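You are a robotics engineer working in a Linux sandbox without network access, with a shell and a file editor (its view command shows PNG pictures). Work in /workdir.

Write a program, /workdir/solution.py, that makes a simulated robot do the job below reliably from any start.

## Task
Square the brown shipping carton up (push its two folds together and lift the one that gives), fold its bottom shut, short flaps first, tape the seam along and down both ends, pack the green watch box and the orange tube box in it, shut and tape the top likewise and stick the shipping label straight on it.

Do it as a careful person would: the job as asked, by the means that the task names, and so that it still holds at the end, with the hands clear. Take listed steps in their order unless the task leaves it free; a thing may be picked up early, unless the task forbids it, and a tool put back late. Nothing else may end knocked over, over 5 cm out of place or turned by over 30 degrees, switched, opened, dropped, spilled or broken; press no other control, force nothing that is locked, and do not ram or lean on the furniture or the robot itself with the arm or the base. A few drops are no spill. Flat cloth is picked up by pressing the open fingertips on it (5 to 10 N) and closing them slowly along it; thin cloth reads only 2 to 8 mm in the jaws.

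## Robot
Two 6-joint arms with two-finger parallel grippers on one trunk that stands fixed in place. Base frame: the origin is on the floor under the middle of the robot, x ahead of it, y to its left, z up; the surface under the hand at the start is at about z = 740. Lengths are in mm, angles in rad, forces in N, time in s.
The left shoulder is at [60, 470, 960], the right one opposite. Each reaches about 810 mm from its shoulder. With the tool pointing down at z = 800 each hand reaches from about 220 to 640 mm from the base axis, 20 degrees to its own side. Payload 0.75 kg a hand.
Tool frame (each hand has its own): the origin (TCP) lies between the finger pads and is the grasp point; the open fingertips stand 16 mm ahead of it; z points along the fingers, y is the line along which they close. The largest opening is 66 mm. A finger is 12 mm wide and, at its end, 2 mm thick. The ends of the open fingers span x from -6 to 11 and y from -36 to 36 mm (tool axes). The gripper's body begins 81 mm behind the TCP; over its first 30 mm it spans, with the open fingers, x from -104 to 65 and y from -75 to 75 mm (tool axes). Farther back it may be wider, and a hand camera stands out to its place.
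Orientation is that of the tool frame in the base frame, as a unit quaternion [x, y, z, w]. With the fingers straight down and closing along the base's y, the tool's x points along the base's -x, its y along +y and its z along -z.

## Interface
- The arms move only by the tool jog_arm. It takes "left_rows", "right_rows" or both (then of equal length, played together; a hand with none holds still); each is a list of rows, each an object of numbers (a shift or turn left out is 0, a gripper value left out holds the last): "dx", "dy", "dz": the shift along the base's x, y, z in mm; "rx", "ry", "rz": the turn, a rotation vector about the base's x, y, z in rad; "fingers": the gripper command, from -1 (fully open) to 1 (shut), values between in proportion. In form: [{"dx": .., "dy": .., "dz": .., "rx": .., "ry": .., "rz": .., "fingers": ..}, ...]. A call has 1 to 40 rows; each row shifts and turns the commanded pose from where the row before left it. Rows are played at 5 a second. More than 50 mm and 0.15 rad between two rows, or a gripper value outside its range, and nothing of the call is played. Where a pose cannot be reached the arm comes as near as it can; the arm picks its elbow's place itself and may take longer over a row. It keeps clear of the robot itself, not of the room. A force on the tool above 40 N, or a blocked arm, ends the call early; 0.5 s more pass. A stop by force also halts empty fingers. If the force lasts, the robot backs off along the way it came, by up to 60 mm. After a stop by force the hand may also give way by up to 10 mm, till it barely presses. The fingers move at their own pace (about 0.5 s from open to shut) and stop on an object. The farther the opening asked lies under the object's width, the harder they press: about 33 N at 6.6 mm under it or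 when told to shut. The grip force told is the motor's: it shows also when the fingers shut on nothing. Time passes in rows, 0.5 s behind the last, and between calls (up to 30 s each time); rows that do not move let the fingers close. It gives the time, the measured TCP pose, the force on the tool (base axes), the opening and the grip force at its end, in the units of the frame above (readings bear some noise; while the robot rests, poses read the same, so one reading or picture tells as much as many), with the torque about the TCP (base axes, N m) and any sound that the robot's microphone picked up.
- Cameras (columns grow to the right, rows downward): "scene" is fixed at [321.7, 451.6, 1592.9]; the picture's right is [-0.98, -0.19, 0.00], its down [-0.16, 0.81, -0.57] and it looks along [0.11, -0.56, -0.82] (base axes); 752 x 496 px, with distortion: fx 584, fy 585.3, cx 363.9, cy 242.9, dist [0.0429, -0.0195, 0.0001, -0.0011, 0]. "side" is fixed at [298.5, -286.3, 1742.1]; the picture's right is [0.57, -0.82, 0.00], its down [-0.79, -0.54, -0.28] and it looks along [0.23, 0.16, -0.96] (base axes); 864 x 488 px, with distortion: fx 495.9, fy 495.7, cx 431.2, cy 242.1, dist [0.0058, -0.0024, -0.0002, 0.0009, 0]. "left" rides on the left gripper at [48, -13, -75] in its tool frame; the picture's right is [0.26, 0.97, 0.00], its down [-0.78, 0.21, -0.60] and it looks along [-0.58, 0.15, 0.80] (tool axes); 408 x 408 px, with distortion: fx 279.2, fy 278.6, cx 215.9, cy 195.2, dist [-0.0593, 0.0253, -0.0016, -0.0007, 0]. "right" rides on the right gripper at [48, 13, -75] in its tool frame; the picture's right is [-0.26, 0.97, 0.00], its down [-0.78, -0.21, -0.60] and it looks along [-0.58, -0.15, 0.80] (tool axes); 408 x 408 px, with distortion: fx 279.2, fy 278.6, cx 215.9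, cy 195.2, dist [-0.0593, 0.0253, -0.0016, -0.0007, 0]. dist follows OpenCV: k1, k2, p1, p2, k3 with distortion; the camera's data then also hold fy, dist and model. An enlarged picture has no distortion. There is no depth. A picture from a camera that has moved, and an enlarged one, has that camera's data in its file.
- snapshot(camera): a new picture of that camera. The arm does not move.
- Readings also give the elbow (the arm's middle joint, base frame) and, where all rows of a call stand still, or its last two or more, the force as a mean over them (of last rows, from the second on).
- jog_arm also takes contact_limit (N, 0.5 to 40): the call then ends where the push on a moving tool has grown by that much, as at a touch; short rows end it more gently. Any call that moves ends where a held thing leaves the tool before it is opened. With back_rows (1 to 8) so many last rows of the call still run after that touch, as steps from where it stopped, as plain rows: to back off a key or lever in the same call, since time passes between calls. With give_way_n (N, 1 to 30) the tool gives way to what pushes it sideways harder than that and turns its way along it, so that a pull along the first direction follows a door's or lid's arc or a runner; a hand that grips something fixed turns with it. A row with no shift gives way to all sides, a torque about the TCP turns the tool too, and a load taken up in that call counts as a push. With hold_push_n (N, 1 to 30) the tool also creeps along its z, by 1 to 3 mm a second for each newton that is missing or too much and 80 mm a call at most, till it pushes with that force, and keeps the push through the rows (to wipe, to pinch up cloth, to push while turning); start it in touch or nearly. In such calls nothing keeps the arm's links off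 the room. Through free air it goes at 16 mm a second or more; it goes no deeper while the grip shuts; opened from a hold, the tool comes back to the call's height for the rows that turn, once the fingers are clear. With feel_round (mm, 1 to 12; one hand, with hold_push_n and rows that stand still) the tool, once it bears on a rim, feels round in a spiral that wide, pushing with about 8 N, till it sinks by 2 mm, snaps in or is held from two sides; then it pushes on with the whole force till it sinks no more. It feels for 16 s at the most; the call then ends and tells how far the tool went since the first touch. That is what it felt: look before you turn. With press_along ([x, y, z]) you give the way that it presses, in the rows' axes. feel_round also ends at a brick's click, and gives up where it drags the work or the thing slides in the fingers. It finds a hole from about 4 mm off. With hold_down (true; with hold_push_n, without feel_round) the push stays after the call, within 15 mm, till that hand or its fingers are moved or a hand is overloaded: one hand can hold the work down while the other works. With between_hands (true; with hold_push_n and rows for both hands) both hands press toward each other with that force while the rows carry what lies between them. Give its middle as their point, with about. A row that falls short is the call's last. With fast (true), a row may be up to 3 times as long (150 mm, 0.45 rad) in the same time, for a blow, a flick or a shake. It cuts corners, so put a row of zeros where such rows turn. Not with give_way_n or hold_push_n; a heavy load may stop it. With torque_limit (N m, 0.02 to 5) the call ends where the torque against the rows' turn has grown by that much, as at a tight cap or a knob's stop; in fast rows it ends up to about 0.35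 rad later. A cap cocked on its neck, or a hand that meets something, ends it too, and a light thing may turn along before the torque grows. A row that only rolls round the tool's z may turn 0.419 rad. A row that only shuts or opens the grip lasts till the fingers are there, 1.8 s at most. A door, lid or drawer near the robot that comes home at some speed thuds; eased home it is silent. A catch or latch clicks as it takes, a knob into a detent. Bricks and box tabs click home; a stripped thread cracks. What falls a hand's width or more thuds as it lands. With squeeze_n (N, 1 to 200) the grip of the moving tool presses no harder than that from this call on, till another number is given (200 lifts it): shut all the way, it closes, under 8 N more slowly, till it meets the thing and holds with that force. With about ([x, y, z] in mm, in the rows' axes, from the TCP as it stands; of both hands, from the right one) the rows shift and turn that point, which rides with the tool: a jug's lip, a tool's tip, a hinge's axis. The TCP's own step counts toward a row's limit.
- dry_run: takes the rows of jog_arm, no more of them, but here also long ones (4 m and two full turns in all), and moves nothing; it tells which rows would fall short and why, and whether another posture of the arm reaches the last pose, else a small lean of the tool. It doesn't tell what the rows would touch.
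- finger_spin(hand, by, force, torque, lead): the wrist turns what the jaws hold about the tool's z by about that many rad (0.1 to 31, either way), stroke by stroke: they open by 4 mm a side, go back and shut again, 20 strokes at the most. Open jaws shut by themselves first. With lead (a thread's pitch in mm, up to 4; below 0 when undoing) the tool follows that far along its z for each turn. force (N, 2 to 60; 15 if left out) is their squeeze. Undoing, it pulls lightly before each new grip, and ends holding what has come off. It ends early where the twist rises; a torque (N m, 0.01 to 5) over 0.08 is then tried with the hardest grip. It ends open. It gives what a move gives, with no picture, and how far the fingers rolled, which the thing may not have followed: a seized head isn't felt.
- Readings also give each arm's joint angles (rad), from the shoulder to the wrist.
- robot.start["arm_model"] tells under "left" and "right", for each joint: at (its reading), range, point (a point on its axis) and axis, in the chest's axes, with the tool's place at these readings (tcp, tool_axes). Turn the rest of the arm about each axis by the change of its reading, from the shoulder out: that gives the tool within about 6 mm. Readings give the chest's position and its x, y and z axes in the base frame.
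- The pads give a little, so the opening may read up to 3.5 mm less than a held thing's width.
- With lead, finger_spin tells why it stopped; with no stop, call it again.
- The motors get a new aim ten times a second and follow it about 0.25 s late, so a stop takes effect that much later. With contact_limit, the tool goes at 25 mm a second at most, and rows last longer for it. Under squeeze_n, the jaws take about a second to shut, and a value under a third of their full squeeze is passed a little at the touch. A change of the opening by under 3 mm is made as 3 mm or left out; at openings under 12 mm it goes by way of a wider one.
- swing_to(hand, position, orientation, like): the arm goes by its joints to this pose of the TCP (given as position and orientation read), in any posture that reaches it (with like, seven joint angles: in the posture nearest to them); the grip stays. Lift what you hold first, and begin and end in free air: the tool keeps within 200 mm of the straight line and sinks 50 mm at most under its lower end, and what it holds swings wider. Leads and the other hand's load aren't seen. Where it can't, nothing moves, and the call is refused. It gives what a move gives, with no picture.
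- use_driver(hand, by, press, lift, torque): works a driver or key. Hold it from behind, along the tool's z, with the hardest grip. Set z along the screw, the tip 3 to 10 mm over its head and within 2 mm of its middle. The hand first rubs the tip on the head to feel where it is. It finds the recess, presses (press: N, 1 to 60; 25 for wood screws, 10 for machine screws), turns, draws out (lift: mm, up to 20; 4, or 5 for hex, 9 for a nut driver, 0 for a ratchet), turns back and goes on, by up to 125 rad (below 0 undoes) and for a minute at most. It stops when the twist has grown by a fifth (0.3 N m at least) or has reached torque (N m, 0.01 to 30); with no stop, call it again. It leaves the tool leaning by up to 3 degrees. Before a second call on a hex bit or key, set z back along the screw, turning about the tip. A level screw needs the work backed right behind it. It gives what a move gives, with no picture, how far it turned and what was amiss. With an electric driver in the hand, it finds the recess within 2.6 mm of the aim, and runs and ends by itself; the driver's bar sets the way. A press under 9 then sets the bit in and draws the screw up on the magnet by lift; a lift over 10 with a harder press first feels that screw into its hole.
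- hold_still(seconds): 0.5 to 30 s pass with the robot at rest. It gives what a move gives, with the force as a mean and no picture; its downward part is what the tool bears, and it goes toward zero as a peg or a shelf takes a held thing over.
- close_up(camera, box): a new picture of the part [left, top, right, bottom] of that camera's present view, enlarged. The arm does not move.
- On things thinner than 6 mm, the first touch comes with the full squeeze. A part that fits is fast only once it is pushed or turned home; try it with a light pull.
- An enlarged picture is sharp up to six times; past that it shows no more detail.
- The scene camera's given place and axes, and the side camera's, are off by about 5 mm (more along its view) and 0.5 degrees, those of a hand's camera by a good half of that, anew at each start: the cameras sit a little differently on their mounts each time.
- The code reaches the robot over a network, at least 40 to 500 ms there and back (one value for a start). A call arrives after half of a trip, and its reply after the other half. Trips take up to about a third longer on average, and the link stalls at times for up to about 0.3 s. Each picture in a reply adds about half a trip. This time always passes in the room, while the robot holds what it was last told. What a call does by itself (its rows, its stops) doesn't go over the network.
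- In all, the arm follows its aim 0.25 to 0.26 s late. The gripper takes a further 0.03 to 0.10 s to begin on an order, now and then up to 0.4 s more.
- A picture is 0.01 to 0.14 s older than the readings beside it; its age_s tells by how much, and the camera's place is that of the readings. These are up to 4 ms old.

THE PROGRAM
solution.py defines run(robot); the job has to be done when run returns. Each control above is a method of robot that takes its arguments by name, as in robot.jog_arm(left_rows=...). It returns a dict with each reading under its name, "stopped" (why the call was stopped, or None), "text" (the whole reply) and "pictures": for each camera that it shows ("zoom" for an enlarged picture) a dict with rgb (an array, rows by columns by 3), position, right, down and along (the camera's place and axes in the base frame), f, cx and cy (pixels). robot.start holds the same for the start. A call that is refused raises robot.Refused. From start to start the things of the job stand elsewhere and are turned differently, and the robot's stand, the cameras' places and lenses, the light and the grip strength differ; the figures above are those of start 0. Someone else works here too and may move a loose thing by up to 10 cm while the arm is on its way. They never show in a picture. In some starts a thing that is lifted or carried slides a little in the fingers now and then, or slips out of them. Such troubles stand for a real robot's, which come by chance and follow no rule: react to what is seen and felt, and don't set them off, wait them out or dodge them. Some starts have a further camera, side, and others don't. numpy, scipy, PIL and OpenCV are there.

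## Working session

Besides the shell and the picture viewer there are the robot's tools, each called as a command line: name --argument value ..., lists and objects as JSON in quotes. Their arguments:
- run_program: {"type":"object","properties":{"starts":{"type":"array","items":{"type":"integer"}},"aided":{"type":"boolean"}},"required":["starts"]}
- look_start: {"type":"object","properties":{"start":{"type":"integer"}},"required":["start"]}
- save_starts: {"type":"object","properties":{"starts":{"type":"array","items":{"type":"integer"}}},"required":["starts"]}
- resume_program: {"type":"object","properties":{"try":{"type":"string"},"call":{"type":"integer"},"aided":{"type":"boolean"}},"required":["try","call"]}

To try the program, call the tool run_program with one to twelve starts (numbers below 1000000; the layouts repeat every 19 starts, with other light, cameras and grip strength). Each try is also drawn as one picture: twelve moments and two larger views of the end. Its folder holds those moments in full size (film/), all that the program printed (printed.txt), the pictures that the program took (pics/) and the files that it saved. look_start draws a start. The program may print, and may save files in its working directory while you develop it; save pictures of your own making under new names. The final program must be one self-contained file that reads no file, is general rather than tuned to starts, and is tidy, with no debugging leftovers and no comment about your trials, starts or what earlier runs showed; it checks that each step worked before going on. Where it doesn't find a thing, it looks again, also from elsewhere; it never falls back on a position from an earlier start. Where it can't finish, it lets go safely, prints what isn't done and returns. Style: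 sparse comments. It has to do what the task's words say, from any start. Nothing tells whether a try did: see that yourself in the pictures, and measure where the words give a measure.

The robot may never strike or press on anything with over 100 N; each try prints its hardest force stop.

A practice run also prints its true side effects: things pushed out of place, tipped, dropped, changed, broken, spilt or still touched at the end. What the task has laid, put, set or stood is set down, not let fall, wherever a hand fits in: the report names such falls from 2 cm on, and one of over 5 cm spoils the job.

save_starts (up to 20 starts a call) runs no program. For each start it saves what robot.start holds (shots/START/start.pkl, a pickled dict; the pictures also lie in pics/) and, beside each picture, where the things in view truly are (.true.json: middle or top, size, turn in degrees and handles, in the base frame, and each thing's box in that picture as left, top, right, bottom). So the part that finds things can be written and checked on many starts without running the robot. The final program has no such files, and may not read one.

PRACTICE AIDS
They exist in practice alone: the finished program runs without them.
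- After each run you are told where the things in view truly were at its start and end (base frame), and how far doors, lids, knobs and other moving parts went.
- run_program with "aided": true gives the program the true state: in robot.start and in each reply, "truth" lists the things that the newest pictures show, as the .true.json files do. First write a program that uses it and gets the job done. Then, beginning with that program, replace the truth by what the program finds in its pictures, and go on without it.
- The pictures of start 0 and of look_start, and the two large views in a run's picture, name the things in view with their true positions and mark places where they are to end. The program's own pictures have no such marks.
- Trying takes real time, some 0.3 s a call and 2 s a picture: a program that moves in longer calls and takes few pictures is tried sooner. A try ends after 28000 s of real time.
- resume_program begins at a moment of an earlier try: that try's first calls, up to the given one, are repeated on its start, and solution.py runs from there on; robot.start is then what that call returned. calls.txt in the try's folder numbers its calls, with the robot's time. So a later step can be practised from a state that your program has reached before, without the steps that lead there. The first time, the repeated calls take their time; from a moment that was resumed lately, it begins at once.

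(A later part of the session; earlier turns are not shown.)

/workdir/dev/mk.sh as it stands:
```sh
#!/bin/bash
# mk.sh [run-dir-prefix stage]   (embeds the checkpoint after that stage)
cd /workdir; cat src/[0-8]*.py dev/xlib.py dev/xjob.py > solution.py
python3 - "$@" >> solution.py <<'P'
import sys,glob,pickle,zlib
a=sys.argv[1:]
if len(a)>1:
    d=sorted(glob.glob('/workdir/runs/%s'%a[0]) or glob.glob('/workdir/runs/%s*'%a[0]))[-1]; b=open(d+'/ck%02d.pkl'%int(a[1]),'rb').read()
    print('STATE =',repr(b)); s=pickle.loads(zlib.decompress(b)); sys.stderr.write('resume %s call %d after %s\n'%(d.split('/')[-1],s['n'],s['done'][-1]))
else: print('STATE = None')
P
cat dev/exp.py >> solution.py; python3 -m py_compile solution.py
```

```bash
cd /workdir; cat src/65_shut* src/70_tape*
```

```text
ACROSS, ASIDE = (-8, -22), (8, 50)  # where the left fingertip holds the shut flaps, before and after the first tape is on


class Shutting(Squaring):
    def crease(self, bend, sides):
        """Bends flaps in or out; sides: arm -> side. The back of a finger bears on the flap's edge, so the push is nearly upright."""
        rig, box = self.rig, self.carton
        sense, slope, beyond, ways = np.sign(bend), 15, 24, {}
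        angles = np.r_[np.linspace(0, sense * min(abs(bend), 90 - slope), 7), np.linspace(90, bend, 4) if bend > 90 else []]
        for arm, side in sides.items():
            _, along, out, _ = box.hinge(side)

            def fold(lean, flip, aside):
                way, R0 = [], rot(rad(lean) * pointing(sense * out, slope - 90)) @ chisel(sense * out, WEDGE + slope, flip)
                R1 = rot(rad(0.7 * lean) * out) @ chisel(out, 90, flip)
                ahead = R0 @ vec(0, flip * math.sin(rad(WEDGE)), math.cos(rad(WEDGE))) * beyond
                for a in sense * np.maximum(sense * angles, sense * box.upper[side]):
                    past = max(0, a - 90 + slope)
                    edge = box.on_flap(side, a, FLAP, aside, CARD * (sense > 0))[0]
                    way.append(with_point(vec(0, -2 * flip, 16), edge + rot(-rad(past) * along) @ ahead, rot(past / 50 * unrot(R1 @ R0.T)) @ R0))
                return [(way[0][0] + 20 * Z, R0)] + way

            sign = -1 if side == NEAR else 1
            options = [(sign * l, f, sign * y) for l in (0, 15, 30, -15) for y in (0, -12, 12, -24) for f in (1, -1)]
            others = np.delete(box.panels(), [side, 4 + side], 0)
            _, ways[arm], q = self.choose(arm, fold, options, self.around(arm, ('carton',), [others]), -4, opening=0)
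            arm.tip = TIP
            self.travel(arm, q, SHUT)
        self.carton_still_there()
        rig.settle(*sides)
        rig.move({arm: way[1:2] for arm, way in ways.items()}, step=7)
        for i, a in enumerate(angles):
            rig.move({arm: [way[1 + i]] for arm, way in ways.items()}, loads=dict.fromkeys(sides, -np.interp(abs(a), (22, 50), (22, 4)) * Z), step=5, rest=2 * (i == 0))
            self.note('fold %d' % a)
        rig.move({arm: way[-2:-5:-1] for arm, way in ways.items()}, loads=dict.fromkeys(sides, 0 * Z), step=12)
        for arm, side in sides.items():
            self.leave(arm, 30 * Z, 70 * Z)
            box.upper[side] = 0.55 * (bend - 11 * sense)
        self.note('creased')

    def nip(self, side):
        """Squeezes a folded short flap against its wall."""
        rig, right, box = self.rig, self.right, self.carton
        hinge, along, out, _ = box.hinge(side)

        def straddle(lean, flip, aside):
            R = rot(rad(lean) * out) @ frame(-Z, flip * out)
            return [with_point(TIP, hinge + aside * along + x * out + z * Z, R) for x, z in ((-22, 55), (-24, -34), (-3, -34))]

        sign = 1 if side == FAR else -1
        options = [(sign * l, f, sign * y) for l in (18, 26, 10, 0) for y in (0, -12, 12) for f in (1, -1)]
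        others = np.delete(box.panels(), [side, 4 + side], 0)
        option, way, q = self.choose(right, straddle, options, self.around(right, ('carton',), [others]), -4, opening=[60, 60, 14])
        self.travel(right, q, 1 - 60 / 33)
        self.carton_still_there()
        rig.settle(right)
        rig.move({right: way[1:2]}, loads={right: -3 * Z}, step=10)
        self.note('astride')
        for t in (0.33, 0.66, 1):
            rig.move({right: [(way[1][0] + t * (way[2][0] - way[1][0]), None)]}, {right: 1 - (60 - 48 * t) / 33}, step=4, squeeze_n=14, rest=2)
            self.note('nip %.1f' % t)
        rig.move({right: way[1:2]}, {right: 1 - 60 / 33}, {right: 0 * Z}, step=8, squeeze_n=200)
        rig.move({right: way[:1]}, step=15)
        box.upper[side] = 92
        self.note('nipped')

    def fold_long_flaps(self):
        """The hands push the long flaps against each other, so that the carton stays put."""
        rig, left, right, box = self.rig, self.left, self.right, self.carton
        sides, r = {left: LEFT, right: RIGHT}, 54
        start = box.upper[[LEFT, RIGHT]]
        even = max(45, start.max())
        bends = np.linspace(0, even - start.min(), 9)
        angles = np.vstack([np.minimum(start + bends[:, None], even), np.linspace((even, even), (90, 90), 5)[1:]]).T
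        ways, loads = {}, {}
        for (arm, side), turning in zip(sides.items(), angles):
            sign = 1 if arm is left else -1

            def push(heading, flip):
                way = [with_point(TIP, box.on_flap(side, a, r, 8 if arm is left else 22, CARD + off)[0],
                                  chisel(box.heading(-sign * (90 - heading)), np.clip(a + 48, 8, 35 if arm is left else 42), flip))
                       for a, off in [(turning[0], 22)] + [(a, 1) for a in turning]]
                return way + [self.pressing(x, y, up, 35, heading, flip) for x, y in (ACROSS, ASIDE) for up in (0, 20) if arm is left]

            option, ways[arm], q = self.choose(arm, push, [(h, f) for h in ((12, 25, 0) if arm is left else (0, -12, 12)) for f in (1, -1)],
                                               self.around(arm, ('carton', 'arm')), opening=0)
            loads[arm] = [-box.on_flap(side, a, 0)[1] * min(260, 20 + 7 * (a - turning[0])) / r for a in turning]
            arm.tip = TIP
            self.travel(arm, q, SHUT)
            if arm is left:
                self.holding = option
        self.carton_still_there()
        rig.settle(left, right)
        for i in range(len(angles[0])):
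            rig.move({arm: [way[1 + i]] for arm, way in ways.items()}, loads={arm: f[i] for arm, f in loads.items()}, step=8)
            self.note('fold %d %d' % tuple(angles[:, i]))
        rig.move({left: [(None, None)], right: [(None, None)]}, loads={left: -6 * Z, right: -10 * Z}, rest=2)
        box.upper[[LEFT, RIGHT]] = 90
        self.note('folded')
        if max(left.point[2], right.point[2]) > box.p[2] + 22:
            raise Trouble('the long flaps did not go down')

    def pressing(self, x, y, up, pitch, heading, flip):
        return with_point(TIP, self.carton.at(x, y, CARD + 2 + up), chisel(self.carton.heading(heading - 90), pitch, flip))

    def hold_seam(self):
        """The back of the left finger slides across the seam and holds both flaps."""
        way = [self.pressing(ACROSS[0], y, up, pitch, *self.holding) for y, up, pitch in ((15, 4, 31), (ACROSS[1], 4, 31), (ACROSS[1], 0, 35))]
        self.rig.move({self.left: way}, loads={self.left: [-5 * Z, -5 * Z, -14 * Z]}, step=6, rest=2)
        self.note('palm')
        self.leave(self.right, 20 * Z, 60 * Z - 60 * self.carton.R[:, 1])
        self.see_carton(self.right)
        if self.carton.upper.min() < 72:
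            raise Trouble('the flaps are not shut')

    def fold_short_flap(self, side):
        """Bent far enough, the flap stays lying flat."""
        right = self.right
        if self.carton.upper[side] < 48:
            self.bring_carton(self.place, 25)
            self.crease(125, {right: side})
            self.see_carton(right)
        if 40 < self.carton.upper[side] < 82:
            self.nip(side)
            self.see_carton(right)
        if self.carton.upper[side] < 76:
            raise Trouble('a short flap does not lie flat')

    def splay(self):
        """Both long flaps at once, so that the carton does not tip."""
        if self.carton.upper[[LEFT, RIGHT]].max() > -22:
            self.crease(-80, {self.left: LEFT, self.right: RIGHT})
            self.park(self.left)
            self.see_carton(self.right)
        if self.carton.upper[[LEFT, RIGHT]].max() > -18:
            raise Trouble('the long flaps do not stay apart')


GUN_GRIP, GUN_HOLD = vec(-52, -18, -8), fork(X, 54)  # the handle's end bears on the gripper, so the gun cannot swing


def gun_pose(roller, G):
    return roller + G @ (GUN_GRIP - ROLLER), G @ GUN_HOLD


class Taping(Shutting):
    def rolling(self, x, z, tilt):
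        """The hand's pose with the roller's axis at x, z over the seam."""
        return gun_pose(self.carton.at(x, 0, z), self.carton.R @ rot_y(rad(tilt)) @ rot(X * math.pi / 2))

    def wrist_crossing(self):
        """Where on the seam, and at what tilt of the gun, the wrist can pass through straight without rolling."""
        tried = []
        for x in range(-95, 71, 5):
            for tilt in range(32, 66, 3):
                before, after = (self.right.solve(*self.rolling(x, 12, tilt + s * 8), vec(0.8, 0.3, 1.5, 1, s, 1.5))[0] for s in (1, -1))
                if before[4] > 0.1 and after[4] < -0.1:
                    tried.append((abs(before[3] - after[3]) + abs(before[4] + after[4]), x, tilt, after))
        if not tried:
            raise Trouble('the seam lies badly for the tape gun')
        return min(tried, key=lambda t: t[0])

    def over_gun(self, *heights):
        pose = self.poses['gun']
        return [gun_pose(on_table(pose, ROLLER + (29 + up) * Z), rot_z(pose[2])) for up in heights]

    def take_gun(self):
        rig, right = self.rig, self.right
        self.find('gun', right, 1, 380)
        self.travel(right, right.posture(self.over_gun(130, 40, 0, 30, 200))[0], OPEN)
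        self.still_there('gun')
        way = self.over_gun(130, 40, 0, 30, 200)
        rig.move({right: way[1:2]})
        rig.settle(right)
        rig.move({right: way[2:3]}, step=10)
        rig.settle(right)
        rig.go(right, grip=SHUT, rest=4)
        if not 17 < right.opening < 27:
            raise Trouble('the tape gun was missed')
        right.held = placed(GUN, -GUN_HOLD.T @ GUN_GRIP, GUN_HOLD.T)
        right.weight = 4.0, GUN_HOLD.T @ (vec(10, 0, 0) - GUN_GRIP)
        right.tip = GUN_HOLD.T @ (ROLLER - GUN_GRIP)
        del self.things['gun']
        rig.move({right: way[3:4]}, step=10)
        rig.sweep(right, [right.solve(*way[4])[0]])
        self.note('gun')

    def lay_tape(self):
        """Up the far wall, along the seam and down the near wall, in one strip."""
        rig, left, right, box = self.rig, self.left, self.right, self.carton
        end, top, leg = LONG / 2 + CARD + 8, CARD + 8, -52
        _, cross, tilt, beyond = self.wrist_crossing()

        def roll(x, z, tilt, push, steer=Y, **options):
            """Trims the way by what the hand lags along the steered axes."""
            p, R = self.rolling(x, z, tilt)
            rig.move({right: [(p + box.R @ (trim * steer), R)]}, loads={right: box.R @ vec(push[0], 0, push[1])}, step=6, turn=0.05, **options)
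            lag = (box.at(x, 0, z) - right.point) @ box.R
            trim[:] = np.clip(trim + 0.7 * lag, -20, 20) * steer
            self.note('%d %d %d' % (x, z, tilt))
            return lag

        trim = np.zeros(3)
        self.travel(right, right.solve(*self.rolling(end + 28, leg - 10, 80), vec(0.8, 0.3, 1.5, 1, 1, 1.5))[0])
        rig.settle(right)
        rig.move({left: [(None, None)]}, loads={left: box.R @ vec(3, 0, -22)})
        self.note('ready')
        roll(end, leg, 80, (-6, 0), Y + Z, rest=3)
        for z in (-36, -20, -5, 6):
            roll(end, z, 80, (-6, 0), Y + Z)
            if z == -36:
                rig.sounds.clear()
        for _ in range(4):
            if roll(end - 3, top + 1, 79, (-5, 0), Y + Z)[2] < 2:
                break
        roll(end - 14, top + 1, 77, (-3, -1), Y + 0.7 * Z)
        roll(end - 28, top, 73, (-2, -7))
        roll(70, top, np.interp(70, (cross, end), (tilt + 8, 72)), (-2, -8))
        if (right.point - box.p) @ box.R[:, 0] > 78:
            raise Trouble('the roller caught on the far corner')
        rig.move({left: [(None, None)] + [self.pressing(*spot, up, 35, *self.holding) for spot, up in ((ACROSS, 15), (ASIDE, 15), (ASIDE, 0), (ASIDE, 0))]},
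                 loads={left: [0 * Z, 0 * Z, 0 * Z, 0 * Z, -18 * Z]}, step=8, rest=2)
        self.note('aside')
        for t in np.linspace(0, 1, 2 + (70 - cross) // 35)[1:]:
            x = 70 + t * (cross - 70)
            roll(x, top, np.interp(x, (cross, end), (tilt + 8, 72)), (-2, -8))
        rig.swing(right, right.solve(*self.rolling(cross, top, tilt - 8), beyond)[0])
        self.note('after')
        for x in np.linspace(cross, -100, 2 + (100 + cross) // 35)[1:]:
            roll(x, top, 28, (-2, -7))
        for x, z, push in ((-end, top, (0, -4)), (-end - 4, 0, (3, -2)), (-end, -15, (7, -1)), (-end, -35, (7, -1)), (-end, leg, (7, -1))):
            roll(x, z, 28, push)
        self.note('near leg')
        whole = 'snap' not in rig.sounds and rig.sounds.count('rip') > 8
        self.leave(right, -25 * box.R[:, 0] - 4 * Z, -30 * box.R[:, 0] + 100 * Z)
        self.note('taped')
        return whole

    def put_gun_back(self):
        rig, right = self.rig, self.right
        way = self.over_gun(200, 25, 0, 130)
        self.travel(right, right.posture(way)[0])
        rig.move({right: way[1:2]}, step=20)
        rig.settle(right, within=3)
        right.weight = 0.0, right.weight[1]
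        rig.move({right: way[2:3]}, step=5, rest=2)
        self.note('gun down')
        rig.go(right, grip=OPEN, rest=4)
        right.held = solids()
        rig.move({right: way[3:]}, step=20)
        self.lay('gun', self.poses['gun'])

    def tape_shut(self):
        left, right = self.left, self.right
        self.bring_carton(self.place, 25)
        if self.carton.upper[[LEFT, RIGHT]].min() < 80:
            if self.carton.lower[LEFT] < 45 and self.carton.upper[LEFT] < 12:
                self.crease(55, {right: LEFT})
                self.see_carton(right)
        self.fold_long_flaps()
        self.hold_seam()
        self.take_gun()
        whole = self.lay_tape()
        self.put_gun_back()
        self.leave(left, 30 * Z, 70 * Z + 40 * Y)
        self.park(left)
        self.see_carton(right)
        self.taped(whole)
        if self.carton.upper.min() < 80:
            raise Trouble('the tape does not hold the flaps')

    def taped(self, whole):
        pass
```

```bash
cd /workdir; cat src/75_pack* src/80_label* src/85_job* dev/exp.py dev/sim.py
```

```text
class Packing(Taping):
    def quarter_roll(self, middle, R0, first, sense):
        """Both hands press their open fingertips on the long walls and roll the carton onto its next face."""
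        rig, left, right = self.rig, self.left, self.right
        half = vec(LONG / 2 + CARD, SHORT / 2 + CARD, (HEIGHT + FLAP + CARD) / 2)
        goal, turn = vec(*self.place[:2], 0), wrap(self.place[2] - math.atan2(R0[1, 0], R0[0, 0]))
        steps = [(0, 0, 32), (0, 0, 1)] + [(t, 18, 1) for t in np.linspace(0, 1, 7)] + [(1, 0, 1), (1, 0, 32)]

        def roll(side):
            way = []
            for t, up, off in steps:
                angle = (t + (not first)) * math.pi / 2
                R = rot_z(t * turn) @ R0 @ rot_y(sense * angle)
                centre = (middle + t * (goal - middle)) * (1, 1, 0) + (TABLE + abs(R[2]) @ half + up) * Z
                a = rad(8) * math.cos(angle)
                hand = frame(R @ vec(0, -side * math.cos(a), -math.sin(a)), R[:, 0] * (side if first else -side))
                way.append(with_point(TIP, centre + R @ vec(-35 * sense, side * (half[1] + off), 45 if first else -24), hand))
            return way

        ways = {left: roll(1), right: roll(-1)}
        for arm, way in ways.items():
            arm.tip = TIP
            self.travel(arm, self.choose(arm, lambda: way, [()], self.around(arm, ('carton', 'bulk', 'arm')), opening=66)[2], OPEN)
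        if first:
            self.carton_still_there()
        rig.settle(left, right)

        def part(i, j, squeeze, **options):
            rig.move({arm: way[i:j] for arm, way in ways.items()}, loads={left: -squeeze * R0[:, 1], right: squeeze * R0[:, 1]}, **options)

        part(1, 2, 0, step=8)
        part(1, 2, 10, rest=3)
        self.note('squeezed')
        part(2, -2, 10, step=12)
        self.note('over')
        part(-2, -1, 10, step=5, rest=2)
        self.note('down')
        part(-2, -1, 0, rest=3)
        part(-1, None, 0, step=10)
        self.things['bulk'] = block(goal + (TABLE + 108) * Z, rot_z(self.place[2]), (186, 157, 217))

    def turn_over(self):
        box, (x, y, yaw) = self.carton, self.place
        self.quarter_roll(box.p, box.R, True, 1)
        self.carton = None
        self.quarter_roll(vec(x, y, 0), rot_z(yaw), False, 1)
        del self.things['bulk']
        self.carton = Carton(vec(x, y, TABLE + HEIGHT + 2), rot_z(yaw), 0, (0, 0, 0, 0), (90, 90, 90, 90))
        self.note('turned')
        self.park(self.left)
        self.see_carton(self.right)

    def plan_packing(self, name, floor, spots):
        """The arm and its grip, and where the carton is to stand while it takes the thing and while it sets it down."""
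        box, size, plans = self.carton, GOODS[name], []
        cartons = [box] + [box.moved(place) for place in self.free_places()]
        for arm, side in ((self.left, 1), (self.right, -1)):
            for tilt, along in [(t, a) for t in (18, 12, 24, 6) for a in (-12, 0)]:
                grip = with_point(TIP, vec(along, 0, size[2] / 2 - 15), fork(-X, 90 - tilt))
                takes = [min(10, self.taking(arm, name, grip, carton)[0]) for carton in cartons]
                if max(takes) < 2:
                    continue
                puts = [self.putting(arm, name, grip, carton, floor, spots(side))[0] for carton in cartons]
                plans += [(min(take, put) - 3 * (i > 0) - 3 * (i != j) - 0.1 * (i + j), min(take, put), arm, grip, cartons[i], cartons[j], side)
                          for i, take in enumerate(takes) for j, put in enumerate(puts) if i == j or (arm is self.left and j > 0)]
                if max(plan[0] for plan in plans) > 8:
                    break
        best = max(plans, key=lambda plan: plan[0], default=(0, -1))
        if best[1] < 0:
            raise Trouble('no hand can put the %s box into the carton' % name)
        self.planned((name, round(best[1], 1), best[2].name, best[3][1][:, 2], best[4].pose, best[5].pose))
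        return best[2:]

    def taking_ways(self, name, grip):
        pose = self.poses[name]
        centre = on_table(pose, (self.floors[name] + GOODS[name][2] / 2) * Z)
        return [[(centre + B @ grip[0] + up * Z, B @ grip[1]) for up in (75, 0)] for B in (rot_z(pose[2]), rot_z(pose[2] + math.pi))]

    def taking(self, arm, name, grip, carton):
        things = self.around(arm, (name, 'arm', 'carton'), [carton.panels()])
        return max(((*self.rate(arm, way, things, 66), way) for way in self.taking_ways(name, grip)), key=lambda t: t[0])

    def putting(self, arm, name, grip, carton, floor, spots):
        size, held, tried = GOODS[name], arm.held, []
        arm.held = placed(block(np.zeros(3), np.eye(3), size), -grip[1].T @ grip[0], grip[1].T)
        for x, y, yaw in spots:
            centre, B = carton.at(x, y, 0) * (1, 1, 0) + (floor + size[2] / 2) * Z, carton.R @ rot_z(rad(yaw))
            way = [(centre + B @ grip[0] + up * Z, B @ grip[1]) for up in (945 - floor, 60, 0)]
            tried.append((*self.rate(arm, way, carton.panels()[:8], size[1] + 6, enough=10), way, (centre, B), arm.held))
        arm.held = held
        return max(tried, key=lambda t: t[0])

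    def pack(self, name, floor, spots):
        rig, size = self.rig, GOODS[name]
        self.park(self.right)
        self.find(name, self.left, 1, 280)
        self.park(self.left)
        arm, grip, aside, under, side = self.plan_packing(name, floor, spots)
        self.bring_carton(aside.pose)
        arm.tip = np.zeros(3)
        _, q, take = self.taking(arm, name, grip, self.carton)
        self.travel(arm, q, OPEN)
        self.still_there(name)
        take = min(self.taking_ways(name, grip), key=lambda way: norm(way[0][1] - take[0][1]))
        rig.move({arm: take[:1]})
        rig.settle(arm)
        rig.move({arm: take[1:]}, step=12)
        rig.settle(arm)
        rig.go(arm, grip=SHUT, rest=7, squeeze_n=10)
        self.note('gripped')
        if abs(arm.opening - size[1] + 1.5) > 4:
            raise Trouble('the %s box was missed' % name)
        self.hold(arm, self.things.pop(name))
        del self.poses[name]
        rig.move({arm: take[:1]}, step=15, rest=3)
        self.note('lifted')
        if under is not aside:
            self.travel(arm, arm.solve(vec(340, 260, 980), arm.goal[1])[0])
            self.bring_carton(under.pose)
        _, q, put, spot, arm.held = self.putting(arm, name, grip, self.carton, floor, spots(side))
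        self.travel(arm, q)
        rig.settle(arm)
        rig.move({arm: put[1:2]}, step=15)
        rig.settle(arm)
        rig.move({arm: [(put[2][0] + 12 * Z, None)]}, step=10)
        self.note('low')
        rig.move({arm: [(put[2][0] - 3 * Z, None)]}, step=3, rest=2)
        self.note('set')
        rig.go(arm, grip=1 - (size[1] + 8) / 33, rest=3, squeeze_n=200)
        arm.held = solids()
        rig.move({arm: put[1::-1]}, step=15)
        self.note('packed')
        self.park(arm)
        return spot

    def free_places(self):
        """Places for the carton, from as near to the left arm as the things allow towards the right."""
        things, places = np.concatenate([s for name, s in self.things.items() if name != 'table']), []
        for x in (max(self.edge + 115, 370), max(self.edge + 80, 305)):
            ys = [y for y in range(-50, -330, -5) if gaps(block(vec(x, y, TABLE + 50), np.eye(3), (217, 157, 90)), things)[0] > 12]
            places += [(x, y, 0.0) for y in (ys[:1] if places else ys[::9][:4])]
        return places

    def pack_green(self):
        """The boxes go one on the other in the middle, where the short flaps pass them."""
        centre, _ = self.pack('green', TABLE + 5, lambda side: [(x, y * side, yaw * side) for yaw in (90, 105) for y in (-17, -8) for x in (0, -6)])
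        self.stack = (centre - self.carton.p) @ self.carton.R
        self.see_carton(self.right)

    def pack_orange(self):
        x, y, _ = self.stack
        self.pack('orange', TABLE + 5 + GOODS['green'][2], lambda side: [(np.clip(x, -3, 3), np.clip(y, -8, 8), 90 * side)])
        self.see_carton(self.right)
        self.bring_carton(self.place, 15)


LABEL_HELD = 12.0


class Labelling(Packing):
    def take_label(self):
        rig = self.rig
        pose = self.find('label', self.left, 1, 300)
        end, d = on_table(pose, vec(-LABEL[0] / 2, 0, FEEDER[2])), rot_z(pose[2])[:, 0]

        def peel(flip):
            pinch = end + LABEL_HELD * d
            way = [with_point(TIP, pinch - back * d, chisel(d, 15, flip)) for back in (60, 0)]
            return way + [with_point(TIP, pinch + s * (0.2 * d + 0.7 * Z), chisel(d, pitch, flip)) for s, pitch in ((25, 35), (130, 45), (170, 45))]

        arm = self.left
        (flip,), way, q = self.choose(arm, peel, [(1,), (-1,)], self.around(arm, ('label',)), opening=24)
        self.labeller = arm.name, flip
        arm.tip = TIP
        self.travel(arm, q, 1 - 24 / 33)
        rig.settle(arm)
        rig.move({arm: way[1:2]}, step=12)
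        rig.settle(arm)
        self.note('at label')
        rig.go(arm, grip=SHUT, rest=4)
        self.note('pinched')
        for pose in way[2:]:
            rig.move({arm: [pose]}, step=8, turn=0.06)
            self.note('peeled')

    def lay_label(self):
        rig, box = self.rig, self.carton
        arm, flip = rig.arms[self.labeller[0]], self.labeller[1]
        other = self.right if arm is self.left else self.left
        d, free = box.R[:, 0], LABEL[0] - LABEL_HELD
        far = box.at(LABEL[0] / 2, 38, CARD)

        def lower():
            steps = ((45, 54, 40), (45, 54, 0), (42, 45, 0), (38, 30, 0), (36, 15, 0), (36, 7, 0))
            return [with_point(TIP, far - free * pointing(d, slope) + up * Z, chisel(d, pitch, flip)) for pitch, slope, up in steps]

        _, way, q = self.choose(arm, lower, [()], self.around(arm, ('carton',)), opening=0)
        self.travel(arm, q)
        rig.settle(arm)
        self.note('laying')
        for pose in way[1:]:
            rig.move({arm: [pose]}, step=6)
            rig.settle(arm, tries=1)
            self.note('laying')

        def press(heading, flip, x=35, over=40):
            return [with_point(TIP, box.at(x, 38, CARD + up), fork(box.heading(heading), 75, flip)) for up in (over, 0)]

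        other.tip = TIP
        option, pressing, q = self.choose(other, press, [(h, f) for h in (90, 120, 150) for f in (1, -1)], self.around(other, ('carton',)), opening=0)
        self.travel(other, q, SHUT)
        rig.move({other: pressing[1:]}, loads={other: -10 * Z}, step=8, rest=3)
        self.note('laying')
        rig.go(arm, grip=0.6, rest=3)
        self.note('laying')
        rig.shift(arm, -30 * d + 2 * Z, step=5)
        self.note('laying')
        self.leave(arm, 60 * Z - 30 * d)
        self.park(arm)
        for x in (0, -38):
            rig.move({other: [(other.goal[0] + 12 * Z, None)]}, loads={other: 0 * Z})
            rig.move({other: press(*option, x, 12)}, loads={other: [0 * Z, -10 * Z]}, step=8, rest=3)
        self.leave(other, 60 * Z)
        self.park(other)
        self.note('laying')

    def label(self):
        self.park(self.right)
        self.take_label()
        self.lay_label()


class Job(Labelling):
    def steps(self):
        def shut(end):
            return [('fold the far short flap of the ' + end, lambda: self.fold_short_flap(FAR)),
                    ('fold the near short flap of the ' + end, lambda: self.fold_short_flap(NEAR)),
                    ('fold the long flaps of the %s and tape them' % end, self.tape_shut)]

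        return [('find the things', self.survey), ('square the carton', self.square), *shut('bottom'),
                ('turn the carton over', self.turn_over), ('open its top', self.splay),
                ('pack the green box', self.pack_green), ('pack the orange box', self.pack_orange), *shut('top'),
                ('stick the label on', self.label)]

    def recover(self, why):
        """Frees the hands."""
        for arm in (self.right, self.left):
            if arm.weight[0]:
                self.leave(arm, 60 * Z)
                self.put_gun_back()
            elif arm.point[2] < TABLE + 280:
                self.rig.move({arm: [(None, None)]}, {arm: max(OPEN, 1 - (arm.opening + 20) / 33)}, {arm: 0 * Z}, rest=2, squeeze_n=200)
                self.leave(arm, 15 * Z - 30 * arm.goal[1][:, 2], 70 * Z - 60 * arm.goal[1][:, 2])
            arm.held = solids()
        for arm in (self.left, self.right):
            self.park(arm)
        if self.carton:
            self.see_carton(self.right)

    def persist(self, step, tries=3):
        for left in reversed(range(tries)):
            try:
                return step()
            except Trouble as why:
                self.recover(why)
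                if not left:
                    raise
class Dev(Truthful, Job):
    labels = ('laying',)


def run(robot):
    xrun(robot, Dev, 99, STATE)
# kinematic stub: runs solution.py's run() without physics
import sys,pickle,json,glob,numpy as np
from scipy.spatial.transform import Rotation
src=open('/workdir/solution.py').read(); G={'__name__':'sol'}
import os; os.makedirs('/tmp/sim%d'%os.getpid()); os.chdir('/tmp/sim%d'%os.getpid()); exec(compile(src,'solution.py','exec'),G)
s=int(sys.argv[1]) if len(sys.argv)>1 else 0
class Robot:
    class Refused(Exception): pass
    def __init__(self):
        self.start=pickle.load(open('/workdir/shots/%d/start.pkl'%s,'rb')); T={}
        for f in glob.glob('/workdir/shots/%d/pics/*.true.json'%s):
            for t in json.load(open(f))['things']: T[t['name']]=t
        self.start['truth']=list(T.values()); self.r=dict(self.start); self.r['stopped']=None; self.r['text']=''
    def jog_arm(self,**k):
        rig=G['RIG']
        for h,a in rig.arms.items():
            if h+'_rows' in k:
                q=a.goal_q; p,R=a.chain(q)[:2]
                self.r[h+'_position']=p; self.r[h+'_orientation']=Rotation.from_matrix(R).as_quat(); self.r[h+'_joint angles']=np.insert(q,2,0)
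                n=len(k[h+'_rows'])
                f=k[h+'_rows'][-1].get('fingers')
                if f is not None and k.get('squeeze_n')==10: G['NB']=G.get('NB',0)+1; self.r[h+'_opening']=54 if G['NB']%2 else 37
                elif f is not None: self.r[h+'_opening']=max(21.8 if h=='right' and p[1]<-380 and p[2]<800 else 2.2,33*(1-f))
        self.r['time_s']+=0.2*n+0.7
        return dict(self.r)
    def swing_to(self,hand,position,orientation,like):
        self.r[hand+'_position']=position; self.r[hand+'_orientation']=orientation; self.r[hand+'_joint angles']=like; return dict(self.r)
    def sync(self,a):
        h=a.name; q=a.goal_q; p,R=a.chain(q)[:2]
        self.r[h+'_position']=p; self.r[h+'_orientation']=Rotation.from_matrix(R).as_quat(); self.r[h+'_joint angles']=np.insert(q,2,0); self.r[h+'_opening']=a.opening
    def snapshot(self,camera): return dict(pictures=self.start['pictures'],text='')
    def hold_still(self,seconds): return dict(self.r)
    def close_up(self,camera,box): return dict(pictures={'zoom':self.start['pictures'][camera]},text='')
R0=G['Rig'].__init__
def init(self,robot): R0(self,robot); G['RIG']=self
G['Rig'].__init__=init
G['SIM']=True; G['LAYOUT']=pickle.load(open('/workdir/v/layouts.pkl','rb'))[s%19]; G['ARGS']=sys.argv[2:]
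try: G['run'](Robot())
except G['Trouble'] as e: pass
finally: os.system('rm -rf /tmp/sim%d'%os.getpid()); print('\n'.join(G['_log']))
```

```bash
cd /workdir; cat dev/xlib.py dev/xjob.py dev/off2.py
```

```text
import pickle, time, zlib
np.set_printoptions(precision=2, suppress=True, linewidth=200)
_log = []


def print(*a):
    _log.append(' '.join(str(x) for x in a))
    open('log.txt', 'w').write('\n'.join(_log) + '\n')


TR, RAW, GAUGE = {}, {}, [np.zeros(3), 0.0]
_heard = Rig.heard


def gauged(t):
    R = rot_z(GAUGE[1]); t = dict(t)
    for k in ('centre', 'pivot'):
        if k in t: t[k] = R @ vec(*t[k]) + GAUGE[0]
    if 'handles' in t: t['handles'] = [R @ vec(*h) + GAUGE[0] for h in t['handles']]
    if 'axis' in t: t['axis'] = R @ vec(*t['axis'])
    if 'yaw' in t: t['yaw'] = t['yaw'] + math.degrees(GAUGE[1])
    return t


def heard(self, r):
    for t in (r.get('truth') or []):
        n = t['name'].replace('brown shipping ', ''); RAW[n] = t; TR[n] = gauged(t)
    if 'left_position' in r:
        self.last = r
        self.calls = getattr(self, 'calls', 0) + 1
        extra = [l for l in r['text'].split('\n') if not l.startswith(('left_', 'right_', 'chest', 'time_s', 'left joints', 'right joints', 'truth', 'stops so far'))]
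        if any(extra) and self.calls > 1:
            print('  NOTE', ' / '.join(extra)[:200])
    return _heard(self, r)


Rig.heard = heard


def show(rig, arm, tag=''):
    p, R = arm.pose
    print(tag, arm.name[0], 't=%.0f' % rig.last['time_s'], p, 'lag', arm.goal[0] - p, 'a%.1f' % np.degrees(norm(unrot(R @ arm.goal[1].T))), 'F', arm.force, 'op', arm.opening)


def true_flat():
    if 'carton' not in TR:
        a = rad(TR['carton left wall']['yaw']) if 0 else math.atan2(*(TR['carton back wall']['centre'] - TR['carton left wall']['centre'])[1::-1])
        return vec(*(TR['carton left wall']['centre'][:2] + 105 * rot_z(a)[:2, 0]), a)
    c = TR['carton']; a = rad(c['yaw'])
    return vec(c['centre'][0] + 75 * math.cos(a), c['centre'][1] + 75 * math.sin(a), a)


def ang(n):
    return TR['carton ' + n]['now']


QNEAR = vec(0.6, 0.4, 1.3, 0, 1.2, 0)


def angs():
    return ' '.join('%s=%.0f' % (''.join(w[0] for w in n.split()[1:]), t['now']) for n, t in sorted(TR.items()) if 'now' in t and (abs(t['now']) > 0.5 and 'back wall' not in n))



NAMES = {'green': 'green watch box', 'orange': 'orange tube box', 'gun': 'red tape gun', 'label': 'shipping label', 'board': 'order board', 'leaflet': 'carton leaflet'}


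def true_pose(name):
    try:
        if name == 'flat': return true_flat()
        t = TR[NAMES[name]]
        return vec(*t['centre'][:2], rad(t['yaw'] + 90 * (name in ('label', 'board', 'leaflet'))))
    except KeyError:
        return None


def pack_views(views):
    return [dict(cam={k: v for k, v in v.cam.__dict__.items() if k not in ('rgb', 'given')}, png=cv2.imencode('.jpg', v.cam.rgb[..., ::-1], [1, 96])[1], free=np.packbits(v.free > 0), grey=v.grey) for v in views]


class Counting:
    def __init__(self, robot, n=0):
        self.robot, self.n, self.start, self.Refused = robot, n, robot.start, robot.Refused

    def __getattr__(self, name):
        f = getattr(self.robot, name)
        def call(**k):
            self.n += 1
            return f(**k)
        return call


def tblock(t, grow=0):
    return block(vec(*t['centre']), rot_z(rad(t['yaw'])), vec(*t['size']) + grow)


class Truthful:
    def note(self, tag=''):
        c = self.true_carton(False)
        loc = (lambda a: (a.point - c.p) @ c.R) if c else (lambda a: a.point)
        if SIM: return
        print('%-10s t=%.0f' % (tag, self.rig.last['time_s']), *[v for a in (self.left, self.right) if not c or norm(loc(a)) < 330 for v in (a.name[0].upper(), np.round(loc(a)).astype(int), np.round(a.force).astype(int))], 'op %.1f' % self.right.opening,
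              *((np.round(c.p).astype(int), 'yaw %.0f tilt %.0f skew %.0f' % (np.degrees(np.arctan2(c.R[1, 0], c.R[0, 0])), np.degrees(np.arccos(c.R[2, 2])), c.skew), np.round(np.nan_to_num(c.upper, nan=999)).astype(int), np.round(np.nan_to_num(c.lower, nan=999)).astype(int)) if c else (angs(), [TR['carton'].get(k) for k in ('centre', 'yaw', 'tilt')])))
        if tag in ('gripped', 'lifted', 'low', 'set', 'packed') and c:
            print('      ', *[v for n in ('green watch box', 'orange tube box') if n in TR for v in (n[:5], np.round((vec(*TR[n]['centre']) - c.p) @ c.R), TR[n]['yaw'], TR[n]['tilt'])], 'op', self.left.opening, self.rig.last['left_grip_force'])
        if tag in getattr(self, 'labels', ()):
            arm = self.rig.arms[self.labeller[0]]
            self.rig.zoom('scene', self.carton.at(0, 30, 20), 130)
            t = TR.get('shipping label'); print('      label', t and {k: t[k] for k in ('centre', 'yaw', 'tilt', 'size', 'foot_top_z') if k in t}, t and c and np.round((vec(*t['centre']) - c.p) @ c.R), arm.opening)
        if tag in getattr(self, 'shots', ()):
            self.rig.look('scene')
        if tag in getattr(self, 'zooms', ()):
            for n in self.rig.fixed: self.rig.zoom(n, self.carton.p, 190)
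        if self.right.weight[0] and 'handles' in TR.get('red tape gun', {}) and c:
            p, R = self.right.pose; G = R @ GUN_HOLD.T; t = TR['red tape gun']; c0 = vec(*t['centre'])
            turn = np.cross(unit(G @ vec(-93.4, -17, 0)), unit(vec(*t['handles'][0]) - c0)); roller = c0 + rot(turn) @ G @ ROLLER
            print('      roller', np.round((roller - c.p) @ c.R).astype(int), 'off in gun', np.round((roller - p - G @ (ROLLER - GUN_GRIP)) @ G).astype(int), 'turn', np.round(np.degrees(turn @ G), 1), 'T', np.round(self.rig.last['right_torque'], 1))

    def chosen(self, arm, way_for, best):
        print('  choose', arm.name, way_for.__name__, 'room %.1f' % best[0], tuple(getattr(o, '__name__', o) for o in best[1]), best[3])
        if best[0] < 8:
            things, how = self.asked; q = best[3]; T = things(*best[1]) if callable(things) else things
            for i, pose in enumerate(best[2]):
                q, room = arm.solve(*pose, q); parts = arm_solids(arm, q, np.broadcast_to(how.get('opening'), len(best[2]))[i]); k = how.get('skip', 0)
                g = gaps(parts[k:], T); h = gaps(parts[:-2], TRUNK) - 10; j = gaps(T, parts[k:]).argmin()
                if min(g.min(), h.min(), 150 * room, 150 * (abs(q[4]) - 0.25)) < best[0] + 4 or room < 0:
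                    print('     pose', i, pose[0], 'q', q, 'room %.2f' % room, 'part', g.argmin() + k, 'gap %.1f' % g.min(), 'to', T[j, :8].mean(0), 'trunk', h.argmin(), '%.1f' % h.min())

    def choose(self, arm, way_for, options, things, least=2, **how):
        self.asked = things, how
        return super().choose(arm, way_for, options, things, least, **how)

    def true_carton(self, look=True):
        if SIM: return self.carton
        if look:
            self.rig.look('scene')
        t = lambda n, k: vec(*TR['carton ' + n][k])
        try:
            f, b = vec(*TR['carton']['centre']), t('back wall', 'centre')
            down = unit(t('left wall', 'axis')); ex = unit(t('left wall', 'pivot') - t('back wall', 'pivot'))
        except KeyError:
            return None
        a = lambda n: TR.get('carton ' + n + ' flap', {}).get('now', np.nan)
        bottom, top = ([a(w + ' ' + e) for w in ('left', 'front', 'right', 'back')] for e in ('bottom', 'top'))
        if abs(down[2]) < 0.7: return None
        R = frame(down, np.cross(down, ex)); skew = 90 - ang('left wall')
        if down[2] < 0:
            R = R * (-1, 1, -1); skew = -skew
            bottom, top = [[v[2], v[1], v[0], v[3]] for v in (top, bottom)]
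        return Carton((f + b) / 2 + 53 * R[:, 2], R, skew, bottom, top)

    def dump(self, tag, views, **more):
        self.dumps = getattr(self, 'dumps', 0) + 1
        if not SIM: pickle.dump(dict(views=pack_views(views), TR=TR, things=self.things, poses=self.poses, **more), open('d%03d_%s.pkl' % (self.dumps, tag), 'wb'))

    def matched(self, name, views, pose, clear, shown, like):
        t = true_pose(name); sym = 180 if name in GOODS else 360
        print('  match %-7s' % name, np.round(pose[:2]).astype(int), '%4.0f' % np.degrees(pose[2]), 'views %d clear %.2f shown %.1f like %.2f' % (len(views), clear, shown, like),
              '' if t is None else 'err %s %.0f' % (np.round(pose[:2] - t[:2]).astype(int), (np.degrees(pose[2] - t[2]) + sym / 2) % sym - sym / 2))
        self.dump(name, views, pose=pose)

    def adjust(self, pose, sights):
        pose, mis = super().adjust(pose, sights)
        print('  calib', [n[0] for n, _, _ in sights], np.round(mis, 1).tolist())
        if 'carton left wall' in TR or 'carton' in TR:
            GAUGE[:] = np.zeros(3), 0.0
            TR.update({n: gauged(t) for n, t in RAW.items()}); t = true_flat()
            GAUGE[1] = wrap(pose[2] - t[2]); GAUGE[0] = np.r_[pose[:2] - rot_z(GAUGE[1])[:2, :2] @ t[:2], 0]
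            TR.update({n: gauged(t) for n, t in RAW.items()})
            print('  gauge', pose[:2] - t[:2], np.degrees(GAUGE[1]).round(2))
        return pose, mis

    def see_raised_flap(self):
        if SIM:
            self.n_flap = getattr(self, 'n_flap', -44) + 44; return self.poses['flat'], self.n_flap
        pose, a = super().see_raised_flap()
        print('  flap', a, 'true', -TR.get('carton back bottom flap', {}).get('now', 0))
        self.dump('flap', self.seen, pose=pose)
        return pose, a

    def recover(self, why):
        print('TROUBLE', why); self.note('trouble')
        if SIM: raise why
        return super().recover(why)

    def planned(self, what):
        print('  planned', what)

    def survey(self):
        if not SIM:
            super().survey(); print('  edge', self.edge); return
        self.edge = LAYOUT['edge']; self.floors = dict(green=9, orange=9)
        self.things = {'table': solids(corners((180, 1100), (-900, 900), (300, TABLE)))}
        for n, p in LAYOUT['poses'].items(): self.lay(n, p)
        self.park(self.left); self.park(self.right)

    def still_there(self, name):
        return self.poses[name] if SIM else super().still_there(name)

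    def find(self, name, arm, first=0, distance=340):
        if not SIM: return super().find(name, arm, first, distance)
        self.lay(name, self.poses[name])
        if first: self.watch(arm, self.things[name][:, :8].reshape(-1, 3), distance)
        return self.poses[name]

    def see_carton(self, arm=None):
        if SIM:
            if arm: self.watch(arm, self.carton_points(), 400)
            return True
        prior = self.carton
        try:
            ok = super().see_carton(arm)
        except Trouble:
            if not (CRUTCH and self.true_carton(False)): raise
            ok = False
        c = self.true_carton(False)
        if c and CRUTCH and arm:
            c.upper = np.where(np.isnan(c.upper), self.carton.upper, c.upper)
            if not ok or norm((c.pose - self.carton.pose) * (1, 1, 100)) > 7 or abs(c.upper - self.carton.upper).max() > 12 or abs(c.skew - self.carton.skew) > 5:
                print('  VISION FAIL'); self.carton = prior.moved(c.pose).but(skew=c.skew, upper=c.upper)
        if arm: self.note('seen')
        return ok

    def fitted(self, box, clear, shown, arm):
        c = self.true_carton(False)
        print('  fit%s views %d clear %.2f shown %.1f' % (' ' if arm else '?', len(self.seen), clear, shown),
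              *(('err', np.round(box.p - c.p).astype(int), '%.0f skew %.0f' % (np.degrees(wrap(box.yaw - c.yaw)), box.skew - c.skew), np.round(np.nan_to_num(box.upper - c.upper)).astype(int)) if c else (box.pose, box.skew, box.upper)))
        self.dump('carton', self.seen, prior=self.carton.__dict__, true=c and c.__dict__, arm=bool(arm))

    def taped(self, whole):
        print('  TAPE whole', whole)
        if SIM: return
        for x in (1, -1):
            P = np.array([self.carton.at(x * 108, y, z) for y in (-30, 30) for z in (0, -70)])
            postures = [q for q in view_postures(self.right, P.mean(0), 260, self.rng, 400) if self.right.camera(q)[1][0, 2] * x < -0.4]
            postures = [q for q, g in zip(postures, clearance(self.right, postures, self.around(self.right), 66)) if g > 30] if postures else []
            if postures and TAPE_LOOKS:
                self.travel(self.right, min(postures, key=lambda q: abs(q - self.right.goal_q).sum()), OPEN)
                self.dump('tape', [self.view('right')], box=self.carton.__dict__, x=x)


CRUTCH = TAPE_LOOKS = True
SIM = NO_SIDE = False


def freeze(v):
    if isinstance(v, Carton): return ('Carton', v.__dict__)
    if isinstance(v, Camera): return ('Camera', {k: x for k, x in v.__dict__.items() if k not in ('rgb', 'given')}, v.rgb.shape)
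    if isinstance(v, Arm): return ('Arm', v.name)
    return v


def thaw(v, rig):
    if isinstance(v, tuple) and v and isinstance(v[0], str):
        if v[0] == 'Carton': return Carton(**v[1])
        if v[0] == 'Arm': return rig.arms[v[1]]
        if v[0] == 'Camera':
            cam = Camera.__new__(Camera); cam.__dict__.update(v[1]); cam.rgb = np.zeros(v[2], np.uint8); return cam
    return v


def xrun(robot, cls, stages, state=None):
    """Runs the stages, with a checkpoint after each."""
    if NO_SIDE and 'side' in robot.start.get('pictures', {}): del robot.start['pictures']['side']
    robot = Counting(robot)
    job = cls(robot); rig = job.rig
    done = []
    if state:
        d = pickle.loads(zlib.decompress(state))
        robot.n, done = d['n'], d['done']
        RAW.update(d['RAW']); GAUGE[:] = d['GAUGE']; TR.update({n: gauged(t) for n, t in RAW.items()})
        for h, a in rig.arms.items():
            a.__dict__.update({k: thaw(v, rig) for k, v in d['arms'][h].items()}); a.read(robot.start) if not SIM else None
        rig.fixed_err = d['fixed_err']; rig.fixed = {n: thaw(c, rig) for n, c in d['fixed'].items()}
        for k, v in d['job'].items(): setattr(job, k, thaw(v, rig))
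        if SIM:
            for a in rig.arms.values(): robot.robot.sync(a)
    rig.heard(robot.start)
    for i, (name, step) in enumerate(job.steps()[:stages]):
        if i < len(done): continue
        print('==', i, name, 't=%.0f' % rig.last['time_s'], 'calls', robot.n, 'cpu %.0f' % time.process_time())
        try:
            job.persist(step)
        except Trouble as e:
            print('GAVE UP', e); job.note('trouble')
            if SIM: raise
            return job
        done.append(name)
        plain = {k: freeze(v) for k, v in job.__dict__.items() if k not in ('rig', 'left', 'right', 'shots', 'asked', 'seen')}
        d = dict(n=robot.n, done=done, RAW=RAW, GAUGE=GAUGE, arms={h: {k: freeze(v) for k, v in a.__dict__.items()} for h, a in rig.arms.items()}, fixed_err=rig.fixed_err, job=plain,
                 fixed={n: freeze(c) for n, c in rig.fixed.items()})
        open('ck%02d.pkl' % i, 'wb').write(zlib.compress(pickle.dumps(d)))
    print('== end t=%.0f' % rig.last['time_s'], 'calls', robot.n, 'cpu %.0f' % time.process_time())
    return job
import json,glob,pickle,sys,os
exec(''.join(open(f).read() for f in sorted(glob.glob('/workdir/src/[0-8]*.py'))))
from PIL import Image
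np.set_printoptions(precision=1, suppress=True, linewidth=200)
def rundir(n=None,s=None):
    return sorted(glob.glob('/workdir/runs/'+('' if n is None else '%03d'%n)+'*'+('' if s is None else 'start%d'%s)))[-1]
def loadpic(path):
    d=json.load(open(path[:-4]+'.json')); d['rgb']=np.array(Image.open(path).convert('RGB')); return d
def load(n,k,s=None):
    return Camera(loadpic(sorted(glob.glob(rundir(n,s)+'/pics/%03d_*.png'%k))[0]))
def rect(cam,o,ex,ey,xr,yr,s=3,grid=20,g=0.7):
    xs=np.arange(xr[0],xr[1],1/s); ys=np.arange(yr[1],yr[0],-1/s)
    P=np.asarray(o,float)+xs[None,:,None]*np.asarray(ex,float)+ys[:,None,None]*np.asarray(ey,float)
    uv=cam.project(P).astype(np.float32)
    im=cv2.remap(cam.rgb,uv[...,0],uv[...,1],cv2.INTER_LINEAR)
    im=(255*(im/255.)**g).astype(np.uint8)
    if grid:
        o2=im.copy()
        for x in range(int(np.ceil(xr[0]/grid)*grid),int(xr[1]),grid):
            c=int((x-xr[0])*s); cv2.line(o2,(c,0),(c,im.shape[0]),(0,255,255),1); cv2.putText(im,str(x),(c+1,10),0,0.33,(0,0,255))
        for y in range(int(np.ceil(yr[0]/grid)*grid),int(yr[1]),grid):
            c=int((yr[1]-y)*s); cv2.line(o2,(0,c),(im.shape[1],c),(0,255,255),1); cv2.putText(im,str(y),(1,c-2),0,0.33,(0,0,255))
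        im=cv2.addWeighted(im,0.75,o2,0.25,0)
    return im
def save(im,n='a'): Image.fromarray(im).save('/workdir/v/%s.png'%n)
def tile(ims,cols,W,H=None):
    H=H or int(W*0.66); out=np.zeros((H*((len(ims)+cols-1)//cols),W*cols,3),np.uint8)
    for k,a in enumerate(ims):
        s=min(W/a.shape[1],H/a.shape[0]); a=cv2.resize(a,(int(a.shape[1]*s),int(a.shape[0]*s)),interpolation=cv2.INTER_AREA)
        out[(k//cols)*H:(k//cols)*H+a.shape[0],(k%cols)*W:(k%cols)*W+a.shape[1]]=a
    return out
def outline(im,mask,col=(0,255,255)):
    im=np.ascontiguousarray(im); cv2.drawContours(im,cv2.findContours(mask.astype(np.uint8),cv2.RETR_LIST,cv2.CHAIN_APPROX_NONE)[0],-1,col,1); return im
def start(s): return pickle.load(open('/workdir/shots/%d/start.pkl'%s,'rb'))
def truth(s):
    T={}
    for f in glob.glob('/workdir/shots/%d/pics/*.true.json'%s):
        for t in json.load(open(f))['things']: T[t['name'].replace('brown shipping ','')]=t
    return T
class Stub:
    def __init__(self,s): self.start=start(s)
def undump(path):
    d=pickle.load(open(path,'rb')); V=[]
    for v in d['views']:
        cam=Camera.__new__(Camera); cam.__dict__.update(v['cam']); cam.rgb=np.ascontiguousarray(cv2.imdecode(v['png'],1)[...,::-1])
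        V.append(View(cam,np.unpackbits(v['free'])[:cam.rgb.shape[0]*cam.rgb.shape[1]].reshape(cam.rgb.shape[:2]),v['grey']))
    d['views']=V; return d
def dots(im,cam,P,col=(0,255,255),r=1):
    for u in cam.project(P): cv2.circle(im,(int(round(u[0]*4)),int(round(u[1]*4))),int(4*r),col,-1,cv2.LINE_AA,2)
def crop(im,cam,P,pad=15):
    u=cam.project(P); a=np.maximum(0,u.min(0)-pad).astype(int); b=(u.max(0)+pad).astype(int); c=im[a[1]:b[1],a[0]:b[0]]
    return c if c.size else im
```

```bash
cd /workdir; dev/mk.sh
```

```text
(no output)
```

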